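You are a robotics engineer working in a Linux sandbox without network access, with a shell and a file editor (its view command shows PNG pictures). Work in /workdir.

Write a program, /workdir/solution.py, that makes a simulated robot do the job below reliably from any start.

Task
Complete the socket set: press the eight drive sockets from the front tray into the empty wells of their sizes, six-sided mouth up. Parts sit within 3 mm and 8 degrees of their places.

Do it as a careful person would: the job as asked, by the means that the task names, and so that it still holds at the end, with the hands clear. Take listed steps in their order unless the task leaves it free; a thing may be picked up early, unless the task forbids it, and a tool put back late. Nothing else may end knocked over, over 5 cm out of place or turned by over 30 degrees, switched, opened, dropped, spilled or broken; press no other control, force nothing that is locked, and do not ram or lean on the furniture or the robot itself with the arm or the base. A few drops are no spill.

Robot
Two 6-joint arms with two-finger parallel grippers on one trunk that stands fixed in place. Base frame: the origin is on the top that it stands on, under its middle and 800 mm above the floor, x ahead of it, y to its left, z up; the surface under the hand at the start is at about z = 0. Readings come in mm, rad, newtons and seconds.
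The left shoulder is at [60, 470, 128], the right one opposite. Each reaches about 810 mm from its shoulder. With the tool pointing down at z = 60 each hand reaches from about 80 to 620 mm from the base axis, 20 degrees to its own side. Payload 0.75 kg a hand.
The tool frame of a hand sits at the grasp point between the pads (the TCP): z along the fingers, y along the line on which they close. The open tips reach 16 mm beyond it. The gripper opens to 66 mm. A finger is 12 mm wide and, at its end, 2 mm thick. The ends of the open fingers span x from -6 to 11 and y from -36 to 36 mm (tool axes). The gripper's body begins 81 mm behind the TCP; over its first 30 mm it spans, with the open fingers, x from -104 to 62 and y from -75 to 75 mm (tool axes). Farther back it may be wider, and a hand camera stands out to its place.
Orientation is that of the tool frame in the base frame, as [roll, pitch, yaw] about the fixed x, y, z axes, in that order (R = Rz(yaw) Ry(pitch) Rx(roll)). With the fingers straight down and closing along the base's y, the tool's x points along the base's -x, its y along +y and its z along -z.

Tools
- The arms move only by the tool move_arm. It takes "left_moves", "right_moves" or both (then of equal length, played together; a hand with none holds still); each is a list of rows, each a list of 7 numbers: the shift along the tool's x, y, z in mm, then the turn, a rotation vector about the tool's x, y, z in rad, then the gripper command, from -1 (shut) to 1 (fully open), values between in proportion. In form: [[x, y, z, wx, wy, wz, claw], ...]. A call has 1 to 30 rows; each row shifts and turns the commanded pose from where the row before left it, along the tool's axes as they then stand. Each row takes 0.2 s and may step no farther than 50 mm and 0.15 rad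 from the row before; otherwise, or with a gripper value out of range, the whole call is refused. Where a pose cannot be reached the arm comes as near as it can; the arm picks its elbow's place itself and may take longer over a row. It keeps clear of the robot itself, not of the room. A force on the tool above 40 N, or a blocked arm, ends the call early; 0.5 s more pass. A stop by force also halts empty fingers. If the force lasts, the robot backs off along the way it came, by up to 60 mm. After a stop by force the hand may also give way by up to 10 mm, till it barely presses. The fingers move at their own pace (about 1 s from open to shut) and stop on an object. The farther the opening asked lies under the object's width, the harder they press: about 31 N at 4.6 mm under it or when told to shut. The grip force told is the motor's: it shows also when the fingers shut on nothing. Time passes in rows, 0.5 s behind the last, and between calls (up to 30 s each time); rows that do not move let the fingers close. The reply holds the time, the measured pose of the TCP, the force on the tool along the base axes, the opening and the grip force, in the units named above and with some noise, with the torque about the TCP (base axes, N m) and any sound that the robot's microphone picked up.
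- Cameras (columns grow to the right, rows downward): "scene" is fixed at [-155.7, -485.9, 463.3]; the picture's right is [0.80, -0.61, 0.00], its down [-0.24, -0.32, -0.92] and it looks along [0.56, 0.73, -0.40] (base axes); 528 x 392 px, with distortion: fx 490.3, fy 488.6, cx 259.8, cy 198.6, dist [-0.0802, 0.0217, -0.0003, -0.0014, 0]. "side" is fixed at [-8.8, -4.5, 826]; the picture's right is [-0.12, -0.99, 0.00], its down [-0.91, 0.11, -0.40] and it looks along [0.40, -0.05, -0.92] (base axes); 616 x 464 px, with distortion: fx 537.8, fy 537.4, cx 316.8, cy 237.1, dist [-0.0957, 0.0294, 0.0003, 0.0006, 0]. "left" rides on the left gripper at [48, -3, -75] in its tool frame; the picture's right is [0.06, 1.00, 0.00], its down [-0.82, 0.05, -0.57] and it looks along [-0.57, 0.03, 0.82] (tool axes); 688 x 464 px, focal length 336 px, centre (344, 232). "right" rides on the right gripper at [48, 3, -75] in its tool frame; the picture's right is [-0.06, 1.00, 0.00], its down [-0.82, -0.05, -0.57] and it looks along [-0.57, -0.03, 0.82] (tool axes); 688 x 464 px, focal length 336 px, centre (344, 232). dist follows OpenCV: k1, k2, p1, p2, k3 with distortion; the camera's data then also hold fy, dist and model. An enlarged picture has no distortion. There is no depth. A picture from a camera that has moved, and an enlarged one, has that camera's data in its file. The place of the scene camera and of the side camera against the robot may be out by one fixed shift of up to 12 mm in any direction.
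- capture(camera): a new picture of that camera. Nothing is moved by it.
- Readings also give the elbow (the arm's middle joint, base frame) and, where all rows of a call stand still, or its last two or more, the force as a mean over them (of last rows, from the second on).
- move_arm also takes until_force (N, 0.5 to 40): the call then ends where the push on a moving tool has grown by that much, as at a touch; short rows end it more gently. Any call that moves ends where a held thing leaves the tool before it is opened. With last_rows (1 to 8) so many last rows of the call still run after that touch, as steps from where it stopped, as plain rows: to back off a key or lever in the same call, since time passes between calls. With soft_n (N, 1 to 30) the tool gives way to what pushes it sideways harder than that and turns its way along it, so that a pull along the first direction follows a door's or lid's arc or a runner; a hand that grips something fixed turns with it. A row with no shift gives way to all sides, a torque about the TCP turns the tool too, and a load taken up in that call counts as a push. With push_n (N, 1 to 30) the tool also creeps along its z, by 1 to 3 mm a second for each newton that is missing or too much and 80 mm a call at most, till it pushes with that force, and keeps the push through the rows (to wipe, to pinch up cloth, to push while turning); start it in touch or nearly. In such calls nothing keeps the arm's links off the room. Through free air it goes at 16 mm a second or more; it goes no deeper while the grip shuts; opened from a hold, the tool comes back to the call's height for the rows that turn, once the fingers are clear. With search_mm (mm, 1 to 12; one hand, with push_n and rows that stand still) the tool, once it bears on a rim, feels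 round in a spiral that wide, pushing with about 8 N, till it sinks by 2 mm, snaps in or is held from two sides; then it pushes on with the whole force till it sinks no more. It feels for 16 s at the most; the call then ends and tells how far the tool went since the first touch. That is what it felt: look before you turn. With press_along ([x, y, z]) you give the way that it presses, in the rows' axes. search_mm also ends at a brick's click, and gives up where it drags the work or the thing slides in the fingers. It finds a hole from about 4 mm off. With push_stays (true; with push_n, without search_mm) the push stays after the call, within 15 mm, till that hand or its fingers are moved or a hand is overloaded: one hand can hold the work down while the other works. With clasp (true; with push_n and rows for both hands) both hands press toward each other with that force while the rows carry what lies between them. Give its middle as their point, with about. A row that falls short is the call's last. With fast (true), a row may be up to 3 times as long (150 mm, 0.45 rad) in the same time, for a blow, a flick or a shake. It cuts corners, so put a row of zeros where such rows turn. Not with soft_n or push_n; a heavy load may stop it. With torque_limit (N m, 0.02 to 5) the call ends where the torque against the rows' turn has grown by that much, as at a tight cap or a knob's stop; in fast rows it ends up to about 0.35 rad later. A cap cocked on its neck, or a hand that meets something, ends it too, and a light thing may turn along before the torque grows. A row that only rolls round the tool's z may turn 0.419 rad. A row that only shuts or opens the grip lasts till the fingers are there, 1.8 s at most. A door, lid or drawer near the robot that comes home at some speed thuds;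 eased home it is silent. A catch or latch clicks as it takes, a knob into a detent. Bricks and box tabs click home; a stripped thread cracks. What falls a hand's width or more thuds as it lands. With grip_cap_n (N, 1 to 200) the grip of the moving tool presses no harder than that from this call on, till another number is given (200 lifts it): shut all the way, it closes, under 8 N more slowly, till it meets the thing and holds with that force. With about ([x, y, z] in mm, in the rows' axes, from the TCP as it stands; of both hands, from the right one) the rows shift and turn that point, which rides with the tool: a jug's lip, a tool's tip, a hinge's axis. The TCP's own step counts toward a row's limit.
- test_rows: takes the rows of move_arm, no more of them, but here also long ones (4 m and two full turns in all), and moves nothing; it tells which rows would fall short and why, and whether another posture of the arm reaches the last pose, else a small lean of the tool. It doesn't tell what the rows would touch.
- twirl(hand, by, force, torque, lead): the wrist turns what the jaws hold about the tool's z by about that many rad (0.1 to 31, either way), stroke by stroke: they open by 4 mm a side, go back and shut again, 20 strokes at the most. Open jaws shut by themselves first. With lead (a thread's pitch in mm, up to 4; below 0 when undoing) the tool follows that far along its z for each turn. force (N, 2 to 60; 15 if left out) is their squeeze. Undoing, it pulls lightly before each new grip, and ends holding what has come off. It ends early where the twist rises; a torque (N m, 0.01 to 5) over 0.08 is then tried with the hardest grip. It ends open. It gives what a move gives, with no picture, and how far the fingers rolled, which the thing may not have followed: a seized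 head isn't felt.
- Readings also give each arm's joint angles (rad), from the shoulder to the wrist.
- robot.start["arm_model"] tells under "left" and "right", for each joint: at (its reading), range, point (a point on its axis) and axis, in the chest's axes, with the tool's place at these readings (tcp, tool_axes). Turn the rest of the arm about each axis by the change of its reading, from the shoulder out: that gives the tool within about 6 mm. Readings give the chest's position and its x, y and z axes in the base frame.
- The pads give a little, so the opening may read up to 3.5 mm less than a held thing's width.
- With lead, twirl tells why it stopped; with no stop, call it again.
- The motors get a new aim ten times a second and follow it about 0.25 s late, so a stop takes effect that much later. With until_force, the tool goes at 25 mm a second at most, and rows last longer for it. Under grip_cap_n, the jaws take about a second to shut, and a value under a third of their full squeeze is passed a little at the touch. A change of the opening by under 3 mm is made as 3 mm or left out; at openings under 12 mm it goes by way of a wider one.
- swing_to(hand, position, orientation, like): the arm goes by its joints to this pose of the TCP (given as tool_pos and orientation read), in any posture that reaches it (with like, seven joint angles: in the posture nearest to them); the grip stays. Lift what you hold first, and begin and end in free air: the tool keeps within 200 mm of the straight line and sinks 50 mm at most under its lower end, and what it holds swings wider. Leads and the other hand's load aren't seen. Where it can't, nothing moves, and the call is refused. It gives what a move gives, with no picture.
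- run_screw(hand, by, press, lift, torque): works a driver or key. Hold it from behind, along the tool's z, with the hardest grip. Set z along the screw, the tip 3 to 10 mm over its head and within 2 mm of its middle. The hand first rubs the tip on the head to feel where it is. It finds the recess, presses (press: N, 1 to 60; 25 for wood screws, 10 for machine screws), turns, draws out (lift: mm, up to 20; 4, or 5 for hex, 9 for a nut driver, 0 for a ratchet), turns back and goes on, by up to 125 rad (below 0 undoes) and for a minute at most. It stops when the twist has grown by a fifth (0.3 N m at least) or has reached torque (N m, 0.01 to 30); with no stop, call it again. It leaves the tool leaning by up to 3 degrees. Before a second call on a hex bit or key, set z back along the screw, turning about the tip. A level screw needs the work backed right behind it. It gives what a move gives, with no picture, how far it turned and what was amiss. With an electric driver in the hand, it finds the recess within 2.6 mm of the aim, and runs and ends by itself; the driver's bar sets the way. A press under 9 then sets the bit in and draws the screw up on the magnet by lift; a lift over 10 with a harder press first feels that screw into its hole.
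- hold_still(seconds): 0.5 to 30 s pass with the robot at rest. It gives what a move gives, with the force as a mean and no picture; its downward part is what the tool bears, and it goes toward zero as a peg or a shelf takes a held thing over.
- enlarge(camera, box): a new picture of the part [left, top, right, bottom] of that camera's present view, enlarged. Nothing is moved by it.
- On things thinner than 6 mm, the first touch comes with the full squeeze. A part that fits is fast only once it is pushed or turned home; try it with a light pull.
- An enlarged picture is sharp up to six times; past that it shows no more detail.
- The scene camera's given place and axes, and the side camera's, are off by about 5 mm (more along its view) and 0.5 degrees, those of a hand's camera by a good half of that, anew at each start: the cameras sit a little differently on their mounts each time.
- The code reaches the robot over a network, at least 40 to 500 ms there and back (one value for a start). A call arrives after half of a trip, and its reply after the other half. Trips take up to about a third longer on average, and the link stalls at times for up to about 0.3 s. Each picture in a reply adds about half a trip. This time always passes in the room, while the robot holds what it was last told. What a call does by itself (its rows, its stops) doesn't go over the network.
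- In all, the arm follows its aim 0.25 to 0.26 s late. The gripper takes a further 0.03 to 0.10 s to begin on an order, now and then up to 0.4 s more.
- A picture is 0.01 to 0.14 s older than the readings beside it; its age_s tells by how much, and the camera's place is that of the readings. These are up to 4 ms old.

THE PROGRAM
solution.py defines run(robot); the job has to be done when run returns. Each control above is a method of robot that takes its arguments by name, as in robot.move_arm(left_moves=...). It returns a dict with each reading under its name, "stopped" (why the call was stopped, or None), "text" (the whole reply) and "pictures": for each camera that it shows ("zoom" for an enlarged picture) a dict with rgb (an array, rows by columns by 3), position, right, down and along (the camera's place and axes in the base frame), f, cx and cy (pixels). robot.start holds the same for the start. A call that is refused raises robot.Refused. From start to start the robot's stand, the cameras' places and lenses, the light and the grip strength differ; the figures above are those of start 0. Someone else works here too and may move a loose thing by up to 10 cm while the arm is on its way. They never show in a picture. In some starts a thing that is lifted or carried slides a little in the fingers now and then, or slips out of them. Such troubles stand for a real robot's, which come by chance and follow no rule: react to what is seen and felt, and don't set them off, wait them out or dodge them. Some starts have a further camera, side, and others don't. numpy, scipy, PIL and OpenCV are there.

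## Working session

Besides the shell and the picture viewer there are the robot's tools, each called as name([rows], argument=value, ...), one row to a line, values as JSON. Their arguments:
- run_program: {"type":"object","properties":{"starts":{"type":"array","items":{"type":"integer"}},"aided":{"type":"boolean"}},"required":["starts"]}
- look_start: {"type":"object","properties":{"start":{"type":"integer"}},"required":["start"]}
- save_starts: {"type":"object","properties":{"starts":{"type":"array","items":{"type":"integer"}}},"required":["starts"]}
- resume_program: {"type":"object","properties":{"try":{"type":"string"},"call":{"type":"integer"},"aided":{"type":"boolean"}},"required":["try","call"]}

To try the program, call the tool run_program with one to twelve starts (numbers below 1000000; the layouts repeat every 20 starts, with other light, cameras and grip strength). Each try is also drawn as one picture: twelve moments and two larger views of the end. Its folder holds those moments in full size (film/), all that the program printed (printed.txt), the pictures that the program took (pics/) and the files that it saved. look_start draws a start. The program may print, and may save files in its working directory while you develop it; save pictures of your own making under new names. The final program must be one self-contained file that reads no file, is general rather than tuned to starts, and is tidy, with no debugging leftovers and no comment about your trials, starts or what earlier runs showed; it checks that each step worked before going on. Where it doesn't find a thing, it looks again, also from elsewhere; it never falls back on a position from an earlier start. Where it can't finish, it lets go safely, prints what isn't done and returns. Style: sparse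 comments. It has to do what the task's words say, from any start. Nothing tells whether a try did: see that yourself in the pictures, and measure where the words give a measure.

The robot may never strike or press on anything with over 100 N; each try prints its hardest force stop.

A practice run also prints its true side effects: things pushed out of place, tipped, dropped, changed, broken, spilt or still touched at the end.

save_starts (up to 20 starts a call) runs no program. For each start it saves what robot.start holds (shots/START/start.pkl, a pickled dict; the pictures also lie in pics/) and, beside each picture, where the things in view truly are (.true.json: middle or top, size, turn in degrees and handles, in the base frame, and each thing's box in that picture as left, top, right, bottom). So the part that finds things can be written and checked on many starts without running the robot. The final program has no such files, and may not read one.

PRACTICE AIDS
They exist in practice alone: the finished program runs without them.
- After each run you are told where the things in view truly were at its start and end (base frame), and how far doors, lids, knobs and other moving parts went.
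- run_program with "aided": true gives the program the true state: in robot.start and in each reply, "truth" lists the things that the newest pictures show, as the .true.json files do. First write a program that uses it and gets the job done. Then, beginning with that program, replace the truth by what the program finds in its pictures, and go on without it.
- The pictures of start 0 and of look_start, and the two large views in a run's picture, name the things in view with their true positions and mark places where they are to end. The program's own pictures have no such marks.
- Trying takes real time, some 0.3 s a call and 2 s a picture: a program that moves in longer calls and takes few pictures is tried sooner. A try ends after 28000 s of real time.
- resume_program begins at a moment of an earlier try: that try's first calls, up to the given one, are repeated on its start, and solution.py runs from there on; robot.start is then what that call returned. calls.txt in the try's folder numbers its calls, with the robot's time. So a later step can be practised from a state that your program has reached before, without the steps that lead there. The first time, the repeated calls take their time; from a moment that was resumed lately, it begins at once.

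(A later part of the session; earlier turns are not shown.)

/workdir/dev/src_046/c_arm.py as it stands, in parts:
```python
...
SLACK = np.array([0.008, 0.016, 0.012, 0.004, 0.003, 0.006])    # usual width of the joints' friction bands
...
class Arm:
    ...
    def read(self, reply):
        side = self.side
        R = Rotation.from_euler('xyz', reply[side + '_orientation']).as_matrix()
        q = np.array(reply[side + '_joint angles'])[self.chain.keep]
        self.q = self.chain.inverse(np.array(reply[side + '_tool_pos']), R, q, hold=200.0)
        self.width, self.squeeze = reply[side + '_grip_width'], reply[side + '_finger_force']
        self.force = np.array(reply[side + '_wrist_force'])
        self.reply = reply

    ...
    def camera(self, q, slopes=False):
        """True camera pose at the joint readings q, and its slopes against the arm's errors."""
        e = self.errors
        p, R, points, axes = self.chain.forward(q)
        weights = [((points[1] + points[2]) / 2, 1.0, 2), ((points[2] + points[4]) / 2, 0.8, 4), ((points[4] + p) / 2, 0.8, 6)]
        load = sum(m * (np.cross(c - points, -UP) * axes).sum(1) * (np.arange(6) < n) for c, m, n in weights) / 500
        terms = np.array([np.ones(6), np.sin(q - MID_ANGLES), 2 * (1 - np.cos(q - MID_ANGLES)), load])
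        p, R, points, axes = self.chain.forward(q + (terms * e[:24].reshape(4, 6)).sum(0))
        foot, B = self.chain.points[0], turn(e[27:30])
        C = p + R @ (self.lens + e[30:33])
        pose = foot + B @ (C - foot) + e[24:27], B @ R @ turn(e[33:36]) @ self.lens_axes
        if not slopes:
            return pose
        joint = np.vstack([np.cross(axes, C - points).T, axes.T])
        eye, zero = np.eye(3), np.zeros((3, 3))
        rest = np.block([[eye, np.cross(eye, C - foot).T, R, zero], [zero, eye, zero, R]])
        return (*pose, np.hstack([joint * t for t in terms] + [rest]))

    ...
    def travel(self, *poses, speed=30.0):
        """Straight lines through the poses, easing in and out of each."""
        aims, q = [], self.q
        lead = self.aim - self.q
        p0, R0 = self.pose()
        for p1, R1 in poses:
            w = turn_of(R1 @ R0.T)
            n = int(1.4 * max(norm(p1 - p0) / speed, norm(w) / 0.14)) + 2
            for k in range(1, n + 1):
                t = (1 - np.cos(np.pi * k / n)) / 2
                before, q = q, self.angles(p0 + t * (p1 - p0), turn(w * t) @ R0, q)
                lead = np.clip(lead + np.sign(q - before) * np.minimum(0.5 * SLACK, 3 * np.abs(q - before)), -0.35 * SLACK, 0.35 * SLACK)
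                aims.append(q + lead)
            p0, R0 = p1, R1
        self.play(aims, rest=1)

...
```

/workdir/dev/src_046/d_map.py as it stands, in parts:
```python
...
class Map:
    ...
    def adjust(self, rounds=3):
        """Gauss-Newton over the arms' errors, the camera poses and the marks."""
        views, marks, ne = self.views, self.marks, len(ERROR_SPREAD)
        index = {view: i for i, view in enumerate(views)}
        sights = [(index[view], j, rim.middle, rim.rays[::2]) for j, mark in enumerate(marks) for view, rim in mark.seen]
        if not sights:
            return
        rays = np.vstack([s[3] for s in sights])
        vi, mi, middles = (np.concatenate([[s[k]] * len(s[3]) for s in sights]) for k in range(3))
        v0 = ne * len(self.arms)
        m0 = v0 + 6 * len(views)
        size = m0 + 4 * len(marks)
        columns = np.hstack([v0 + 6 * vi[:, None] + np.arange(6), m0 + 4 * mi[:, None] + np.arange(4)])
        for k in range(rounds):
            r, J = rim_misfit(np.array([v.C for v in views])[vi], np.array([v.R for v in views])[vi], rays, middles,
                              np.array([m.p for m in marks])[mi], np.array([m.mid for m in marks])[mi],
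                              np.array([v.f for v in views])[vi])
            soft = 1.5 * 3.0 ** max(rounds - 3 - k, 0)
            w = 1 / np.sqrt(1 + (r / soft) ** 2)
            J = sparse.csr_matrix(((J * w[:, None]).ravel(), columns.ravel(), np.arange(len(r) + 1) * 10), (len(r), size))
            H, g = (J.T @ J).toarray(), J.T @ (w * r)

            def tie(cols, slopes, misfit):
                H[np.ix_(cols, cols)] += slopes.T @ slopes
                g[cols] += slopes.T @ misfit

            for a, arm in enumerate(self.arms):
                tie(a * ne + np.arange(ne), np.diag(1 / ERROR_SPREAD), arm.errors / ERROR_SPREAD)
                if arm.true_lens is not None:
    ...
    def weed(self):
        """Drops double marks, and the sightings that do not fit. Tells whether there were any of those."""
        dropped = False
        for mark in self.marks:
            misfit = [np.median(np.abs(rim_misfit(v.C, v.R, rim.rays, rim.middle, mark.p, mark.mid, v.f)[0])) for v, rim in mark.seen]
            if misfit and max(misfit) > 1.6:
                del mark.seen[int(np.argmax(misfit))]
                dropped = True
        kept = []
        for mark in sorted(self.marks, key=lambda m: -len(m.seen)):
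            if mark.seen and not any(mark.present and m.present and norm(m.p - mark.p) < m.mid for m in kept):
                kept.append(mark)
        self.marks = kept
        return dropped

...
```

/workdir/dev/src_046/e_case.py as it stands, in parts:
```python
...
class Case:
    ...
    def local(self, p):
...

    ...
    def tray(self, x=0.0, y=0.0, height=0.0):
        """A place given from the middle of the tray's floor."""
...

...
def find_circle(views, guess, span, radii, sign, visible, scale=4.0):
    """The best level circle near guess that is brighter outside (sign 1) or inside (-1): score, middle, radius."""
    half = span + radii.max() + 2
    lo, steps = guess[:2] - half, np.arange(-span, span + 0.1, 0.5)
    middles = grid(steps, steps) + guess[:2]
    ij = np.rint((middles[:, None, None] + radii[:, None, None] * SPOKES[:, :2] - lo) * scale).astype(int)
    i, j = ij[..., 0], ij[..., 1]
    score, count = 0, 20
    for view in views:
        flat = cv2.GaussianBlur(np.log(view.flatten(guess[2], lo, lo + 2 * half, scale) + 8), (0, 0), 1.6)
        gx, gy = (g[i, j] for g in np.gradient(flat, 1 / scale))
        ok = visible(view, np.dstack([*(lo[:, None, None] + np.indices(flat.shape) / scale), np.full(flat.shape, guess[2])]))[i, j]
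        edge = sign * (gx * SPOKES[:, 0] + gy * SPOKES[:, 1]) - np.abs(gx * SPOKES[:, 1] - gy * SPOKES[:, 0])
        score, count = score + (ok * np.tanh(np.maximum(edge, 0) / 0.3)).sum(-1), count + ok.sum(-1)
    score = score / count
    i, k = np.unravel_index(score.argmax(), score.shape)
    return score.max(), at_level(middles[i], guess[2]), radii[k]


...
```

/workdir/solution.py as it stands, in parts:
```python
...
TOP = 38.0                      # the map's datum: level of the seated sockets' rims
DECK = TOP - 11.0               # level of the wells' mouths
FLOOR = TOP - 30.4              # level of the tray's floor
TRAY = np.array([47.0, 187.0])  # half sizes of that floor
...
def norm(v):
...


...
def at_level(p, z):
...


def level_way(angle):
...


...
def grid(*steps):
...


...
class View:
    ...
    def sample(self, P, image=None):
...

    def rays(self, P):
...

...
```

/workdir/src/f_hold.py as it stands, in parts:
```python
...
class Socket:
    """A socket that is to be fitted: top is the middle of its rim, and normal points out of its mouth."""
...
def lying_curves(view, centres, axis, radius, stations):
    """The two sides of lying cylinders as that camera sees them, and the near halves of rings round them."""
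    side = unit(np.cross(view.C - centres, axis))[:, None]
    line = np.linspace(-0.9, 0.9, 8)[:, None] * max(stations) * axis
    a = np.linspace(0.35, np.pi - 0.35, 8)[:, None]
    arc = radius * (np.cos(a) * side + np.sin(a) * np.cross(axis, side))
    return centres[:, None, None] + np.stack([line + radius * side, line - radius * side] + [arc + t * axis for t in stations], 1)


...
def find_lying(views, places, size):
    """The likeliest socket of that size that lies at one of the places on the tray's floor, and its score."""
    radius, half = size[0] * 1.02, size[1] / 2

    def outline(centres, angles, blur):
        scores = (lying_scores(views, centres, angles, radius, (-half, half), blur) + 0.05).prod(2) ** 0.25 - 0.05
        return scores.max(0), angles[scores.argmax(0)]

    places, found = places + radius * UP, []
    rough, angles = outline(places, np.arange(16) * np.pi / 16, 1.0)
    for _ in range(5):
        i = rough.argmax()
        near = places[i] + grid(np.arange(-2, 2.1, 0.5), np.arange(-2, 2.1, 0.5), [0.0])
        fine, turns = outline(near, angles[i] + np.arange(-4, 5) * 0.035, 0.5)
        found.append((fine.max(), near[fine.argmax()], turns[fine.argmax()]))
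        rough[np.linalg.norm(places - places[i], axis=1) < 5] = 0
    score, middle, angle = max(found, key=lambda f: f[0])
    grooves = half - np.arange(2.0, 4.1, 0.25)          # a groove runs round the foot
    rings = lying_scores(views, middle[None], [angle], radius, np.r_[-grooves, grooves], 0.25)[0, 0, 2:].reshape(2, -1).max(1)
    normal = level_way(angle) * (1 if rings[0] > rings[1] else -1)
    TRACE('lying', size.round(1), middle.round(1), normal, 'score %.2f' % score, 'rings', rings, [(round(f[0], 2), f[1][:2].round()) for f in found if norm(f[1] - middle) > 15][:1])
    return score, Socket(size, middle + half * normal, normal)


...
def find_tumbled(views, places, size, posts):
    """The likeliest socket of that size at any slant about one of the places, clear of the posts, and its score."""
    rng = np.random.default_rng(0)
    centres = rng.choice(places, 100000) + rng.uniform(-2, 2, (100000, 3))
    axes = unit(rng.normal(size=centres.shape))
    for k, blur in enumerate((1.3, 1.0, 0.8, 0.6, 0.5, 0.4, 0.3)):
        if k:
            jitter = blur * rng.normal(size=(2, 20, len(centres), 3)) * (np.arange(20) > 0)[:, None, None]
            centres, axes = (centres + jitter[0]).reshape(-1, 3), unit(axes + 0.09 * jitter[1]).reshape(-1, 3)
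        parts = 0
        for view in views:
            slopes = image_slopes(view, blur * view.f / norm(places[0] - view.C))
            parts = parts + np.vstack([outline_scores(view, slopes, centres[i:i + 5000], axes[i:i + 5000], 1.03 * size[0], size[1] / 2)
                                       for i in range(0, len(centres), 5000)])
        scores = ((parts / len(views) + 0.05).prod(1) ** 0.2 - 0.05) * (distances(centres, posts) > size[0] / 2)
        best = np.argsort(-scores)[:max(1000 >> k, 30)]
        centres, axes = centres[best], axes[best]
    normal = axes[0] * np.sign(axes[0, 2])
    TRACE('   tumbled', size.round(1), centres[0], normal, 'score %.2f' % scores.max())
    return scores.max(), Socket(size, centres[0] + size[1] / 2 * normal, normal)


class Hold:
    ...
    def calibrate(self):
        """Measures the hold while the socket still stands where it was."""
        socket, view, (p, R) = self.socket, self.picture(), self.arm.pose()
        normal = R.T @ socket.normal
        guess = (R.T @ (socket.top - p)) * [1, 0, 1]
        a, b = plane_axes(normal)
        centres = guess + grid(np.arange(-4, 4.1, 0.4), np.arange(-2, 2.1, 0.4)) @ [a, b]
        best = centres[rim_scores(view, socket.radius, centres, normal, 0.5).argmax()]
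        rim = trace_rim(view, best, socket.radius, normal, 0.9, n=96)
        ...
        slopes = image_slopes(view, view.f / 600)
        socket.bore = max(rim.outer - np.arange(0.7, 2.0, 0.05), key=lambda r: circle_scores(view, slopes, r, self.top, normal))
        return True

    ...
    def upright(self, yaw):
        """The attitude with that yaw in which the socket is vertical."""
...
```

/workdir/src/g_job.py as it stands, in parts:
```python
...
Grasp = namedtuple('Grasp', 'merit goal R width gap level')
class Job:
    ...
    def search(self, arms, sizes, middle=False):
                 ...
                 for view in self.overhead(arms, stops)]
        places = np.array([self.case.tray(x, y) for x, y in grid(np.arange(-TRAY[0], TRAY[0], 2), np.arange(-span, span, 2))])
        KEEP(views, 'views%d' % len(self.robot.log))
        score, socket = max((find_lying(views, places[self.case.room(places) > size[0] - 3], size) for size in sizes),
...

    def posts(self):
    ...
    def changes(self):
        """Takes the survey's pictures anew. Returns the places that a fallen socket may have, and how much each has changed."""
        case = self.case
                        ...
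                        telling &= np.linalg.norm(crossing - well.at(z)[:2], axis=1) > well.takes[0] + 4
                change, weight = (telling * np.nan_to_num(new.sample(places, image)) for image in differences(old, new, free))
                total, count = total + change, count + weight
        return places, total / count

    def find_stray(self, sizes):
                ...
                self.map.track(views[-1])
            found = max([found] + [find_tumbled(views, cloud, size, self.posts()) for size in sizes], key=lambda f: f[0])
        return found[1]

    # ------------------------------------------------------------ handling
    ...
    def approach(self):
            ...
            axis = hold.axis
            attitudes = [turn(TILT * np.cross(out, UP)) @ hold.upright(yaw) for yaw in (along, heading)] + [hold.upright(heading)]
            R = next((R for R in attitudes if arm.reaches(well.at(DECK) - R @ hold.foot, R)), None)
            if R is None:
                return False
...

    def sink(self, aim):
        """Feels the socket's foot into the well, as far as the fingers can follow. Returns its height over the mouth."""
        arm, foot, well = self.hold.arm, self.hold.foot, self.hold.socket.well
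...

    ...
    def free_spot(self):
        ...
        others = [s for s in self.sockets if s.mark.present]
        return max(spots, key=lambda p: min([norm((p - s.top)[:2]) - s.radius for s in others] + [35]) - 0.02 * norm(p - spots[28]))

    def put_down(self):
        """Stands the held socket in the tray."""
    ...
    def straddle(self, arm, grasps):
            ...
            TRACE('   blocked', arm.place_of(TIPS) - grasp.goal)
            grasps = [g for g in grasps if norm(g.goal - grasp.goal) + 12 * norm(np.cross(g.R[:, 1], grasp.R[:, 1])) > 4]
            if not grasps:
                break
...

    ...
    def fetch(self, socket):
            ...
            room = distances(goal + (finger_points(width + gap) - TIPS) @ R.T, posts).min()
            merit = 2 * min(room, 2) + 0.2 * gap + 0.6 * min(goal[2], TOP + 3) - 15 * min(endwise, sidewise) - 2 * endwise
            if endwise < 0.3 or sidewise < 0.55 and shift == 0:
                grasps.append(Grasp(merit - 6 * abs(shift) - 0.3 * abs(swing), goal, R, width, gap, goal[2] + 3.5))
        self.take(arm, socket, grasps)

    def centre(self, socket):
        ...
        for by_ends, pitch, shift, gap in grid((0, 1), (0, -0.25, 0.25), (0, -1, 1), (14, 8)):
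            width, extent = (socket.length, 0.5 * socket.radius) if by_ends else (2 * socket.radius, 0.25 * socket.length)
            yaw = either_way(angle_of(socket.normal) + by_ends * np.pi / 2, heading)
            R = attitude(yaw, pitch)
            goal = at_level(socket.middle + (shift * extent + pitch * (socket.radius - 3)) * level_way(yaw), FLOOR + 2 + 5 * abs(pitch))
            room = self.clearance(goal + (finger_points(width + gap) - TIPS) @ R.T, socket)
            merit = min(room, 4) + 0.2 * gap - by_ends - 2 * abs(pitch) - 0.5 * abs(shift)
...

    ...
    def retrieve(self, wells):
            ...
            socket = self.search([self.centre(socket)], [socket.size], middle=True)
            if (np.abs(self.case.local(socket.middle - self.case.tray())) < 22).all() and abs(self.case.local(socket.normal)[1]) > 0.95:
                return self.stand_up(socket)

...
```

```bash
cd /workdir && python - <<'E'
def sub(p, *pairs):
    s=open(p).read()
    for a,b in pairs:
        assert s.count(a)==1,(p,a,s.count(a))
        s=s.replace(a,b)
    open(p,'w').write(s)
sub('src/c_arm.py',
 ("self.width, self.squeeze = reply[side + '_grip_width'], reply[side + '_finger_force']","self.width = reply[side + '_grip_width']"),
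 ("0.8, 4), ((points[4] + p) / 2, 0.8, 6)]","0.8, 4),\n                   ((points[4] + p) / 2, 0.8, 6)]"),
 ("                lead = np.clip(lead + np.sign(q - before) * np.minimum(0.5 * SLACK, 3 * np.abs(q - before)), -0.35 * SLACK, 0.35 * SLACK)\n",
  "                lead = lead + np.clip(3 * (q - before), -0.5 * SLACK, 0.5 * SLACK)\n                lead = np.clip(lead, -0.35 * SLACK, 0.35 * SLACK)\n"))
sub('src/d_map.py',
 ("rim.rays[::2]) for j, mark","rim.rays[::2])\n                  for j, mark"),
 ("np.arange(len(r) + 1) * 10), (len(r), size))","np.arange(len(r) + 1) * 10),\n                                  (len(r), size))"),
 ("v.f)[0])) for v, rim in mark.seen]","v.f)[0]))\n                      for v, rim in mark.seen]"))
sub('src/e_case.py',
 ("        ok = visible(view, np.dstack([*(lo[:, None, None] + np.indices(flat.shape) / scale), np.full(flat.shape, guess[2])]))[i, j]\n",
  "        plane = np.dstack([*(lo[:, None, None] + np.indices(flat.shape) / scale), np.full(flat.shape, guess[2])])\n        ok = visible(view, plane)[i, j]\n"))
sub('src/f_hold.py',
 ("    return centres[:, None, None] + np.stack([line + radius * side, line - radius * side] + [arc + t * axis for t in stations], 1)\n",
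  "    curves = [line + radius * side, line - radius * side] + [arc + t * axis for t in stations]\n    return centres[:, None, None] + np.stack(curves, 1)\n"),
 ("0.25)[0, 0, 2:].reshape(2, -1).max(1)\n    normal = level_way(angle) * (1 if rings[0] > rings[1] else -1)",
  "0.25)[0, 0, 2:]\n    normal = level_way(angle) * (1 if rings.argmax() < len(grooves) else -1)"),
 ("axes[i:i + 5000], 1.03 * size[0], size[1] / 2)\n","axes[i:i + 5000], radius, half)\n"),
 ("    rng = np.random.default_rng(0)\n","    rng, radius, half = np.random.default_rng(0), 1.03 * size[0], size[1] / 2\n"),
 ("Socket(size, centres[0] + size[1] / 2 * normal, normal)","Socket(size, centres[0] + half * normal, normal)"),
 ("np.arange(0.7, 2.0, 0.05), key=lambda r:","np.arange(0.7, 2.0, 0.05),\n                          key=lambda r:"))
sub('src/g_job.py',
 ("        places = np.array([self.case.tray(x, y) for x, y in grid(np.arange(-TRAY[0], TRAY[0], 2), np.arange(-span, span, 2))])\n",
  "        steps = grid(np.arange(-TRAY[0], TRAY[0], 2), np.arange(-span, span, 2))\n        places = np.array([self.case.tray(x, y) for x, y in steps])\n"),
 ("Takes the survey's pictures anew. Returns the places that a fallen socket may have, and how much each has changed.",
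  "Takes the survey's pictures anew. Returns places for a fallen socket, and how much each has changed."),
 ("np.nan_to_num(new.sample(places, image)) for image in differences","np.nan_to_num(new.sample(places, image))\n                                  for image in differences"),
 ("            found = max([found] + [find_tumbled(views, cloud, size, self.posts()) for size in sizes], key=lambda f: f[0])\n",
  "            found = max([found] + [find_tumbled(views, cloud, size, self.posts()) for size in sizes],\n                        key=lambda f: f[0])\n"),
 ("for yaw in (along, heading)] + [hold.upright(heading)]\n","for yaw in (along, heading)]\n            attitudes.append(hold.upright(heading))\n"),
 ("Feels the socket's foot into the well, as far as the fingers can follow. Returns its height over the mouth.",
  "Feels the socket's foot into the well, as far as the fingers can follow. Returns its height above DECK."),
 ("""        return max(spots, key=lambda p: min([norm((p - s.top)[:2]) - s.radius for s in others] + [35]) - 0.02 * norm(p - spots[28]))
""","""        return max(spots, key=lambda p: min([norm((p - s.top)[:2]) - s.radius for s in others] + [35])
                   - 0.02 * norm(p - case.tray(5)))
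"""),
 ("grasps = [g for g in grasps if norm(g.goal - grasp.goal)","grasps = [g for g in grasps\n                      if norm(g.goal - grasp.goal)"),
 ("""            merit = 2 * min(room, 2) + 0.2 * gap + 0.6 * min(goal[2], TOP + 3) - 15 * min(endwise, sidewise) - 2 * endwise
            if endwise < 0.3 or sidewise < 0.55 and shift == 0:
                grasps.append(Grasp(merit - 6 * abs(shift) - 0.3 * abs(swing), goal, R, width, gap, goal[2] + 3.5))
""","""            merit = (2 * min(room, 2) + 0.2 * gap + 0.6 * min(goal[2], TOP + 3)
                     - 15 * min(endwise, sidewise) - 2 * endwise - 6 * abs(shift) - 0.3 * abs(swing))
            if endwise < 0.3 or sidewise < 0.55 and shift == 0:
                grasps.append(Grasp(merit, goal, R, width, gap, goal[2] + 3.5))
"""),
 ("            width, extent = (socket.length, 0.5 * socket.radius) if by_ends else (2 * socket.radius, 0.25 * socket.length)\n",
  "            width, extent = (socket.length, 2 * socket.radius) if by_ends else (2 * socket.radius, socket.length)\n"),
 ("            goal = at_level(socket.middle + (shift * extent + pitch * (socket.radius - 3)) * level_way(yaw), FLOOR + 2 + 5 * abs(pitch))\n",
  "            aside = shift * extent / 4 + pitch * (socket.radius - 3)\n            goal = at_level(socket.middle + aside * level_way(yaw), FLOOR + 2 + 5 * abs(pitch))\n"),
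 ("""            if (np.abs(self.case.local(socket.middle - self.case.tray())) < 22).all() and abs(self.case.local(socket.normal)[1]) > 0.95:
""","""            off = np.abs(self.case.local(socket.middle - self.case.tray()))
            if off.max() < 22 and abs(self.case.local(socket.normal)[1]) > 0.95:
"""))
E
grep -n "squeeze" src/*.py dev/e7.py dev/hook.py; sh dev/final.sh && python -c "import solution" && awk 'length>120{print FNR": "length}' solution.py; diff -r dev/src_046 src | grep '^[<>]' | wc -l; sed -n '/def approach/,/def insert/p' solution.py
```

```text
77
    def approach(self):
        """Brings the held socket over its well and takes its bearings there. Tells whether it can go on."""
        hold = self.hold
        arm, well = hold.arm, hold.socket.well
        out, heading = self.case.outward(well.at(0)), arm.heading(well.at(0))
        along = either_way(angle_of(out) + np.pi / 2, heading)
        for _ in range(3):
            axis = hold.axis
            attitudes = [turn(TILT * np.cross(out, UP)) @ hold.upright(yaw) for yaw in (along, heading)]
            attitudes.append(hold.upright(heading))
            R = next((R for R in attitudes if arm.reaches(well.at(DECK) - R @ hold.foot, R)), None)
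            if R is None:
                return False
            self.carry(well.at(DECK), R)
            arm.slide(hold.foot, well.at(48), 5)
            if not hold.measure() or hold.top[2] > TIP - 3:
                return False
            if norm(axis - hold.axis) < 0.06:
                break
        self.map.track(arm.picture())
        return True

    def sink(self, aim):
        """Feels the socket's foot into the well, as far as the fingers can follow. Returns its height above DECK."""
        arm, foot, well = self.hold.arm, self.hold.foot, self.hold.socket.well
        if arm.place_of(foot)[2] > TOP + 4:
            arm.slide(foot, well.at(TOP + 3) + aim, 4)
        arm.slide(foot, well.at(DECK + 6) + aim, 3.5, feel=3)
        for k in range(3):
            arm.slide(foot, well.at(DECK - 5.5) + aim, 1.5, feel=2 + 0.5 * k, steer=0.4)
            height = arm.place_of(foot)[2] - DECK
            if k == 2 or not -4 < height < 2.5:
                return height
            arm.stir(foot, 1.5 + 0.5 * k, 0.8 + 0.2 * k)

    def insert(self):
```

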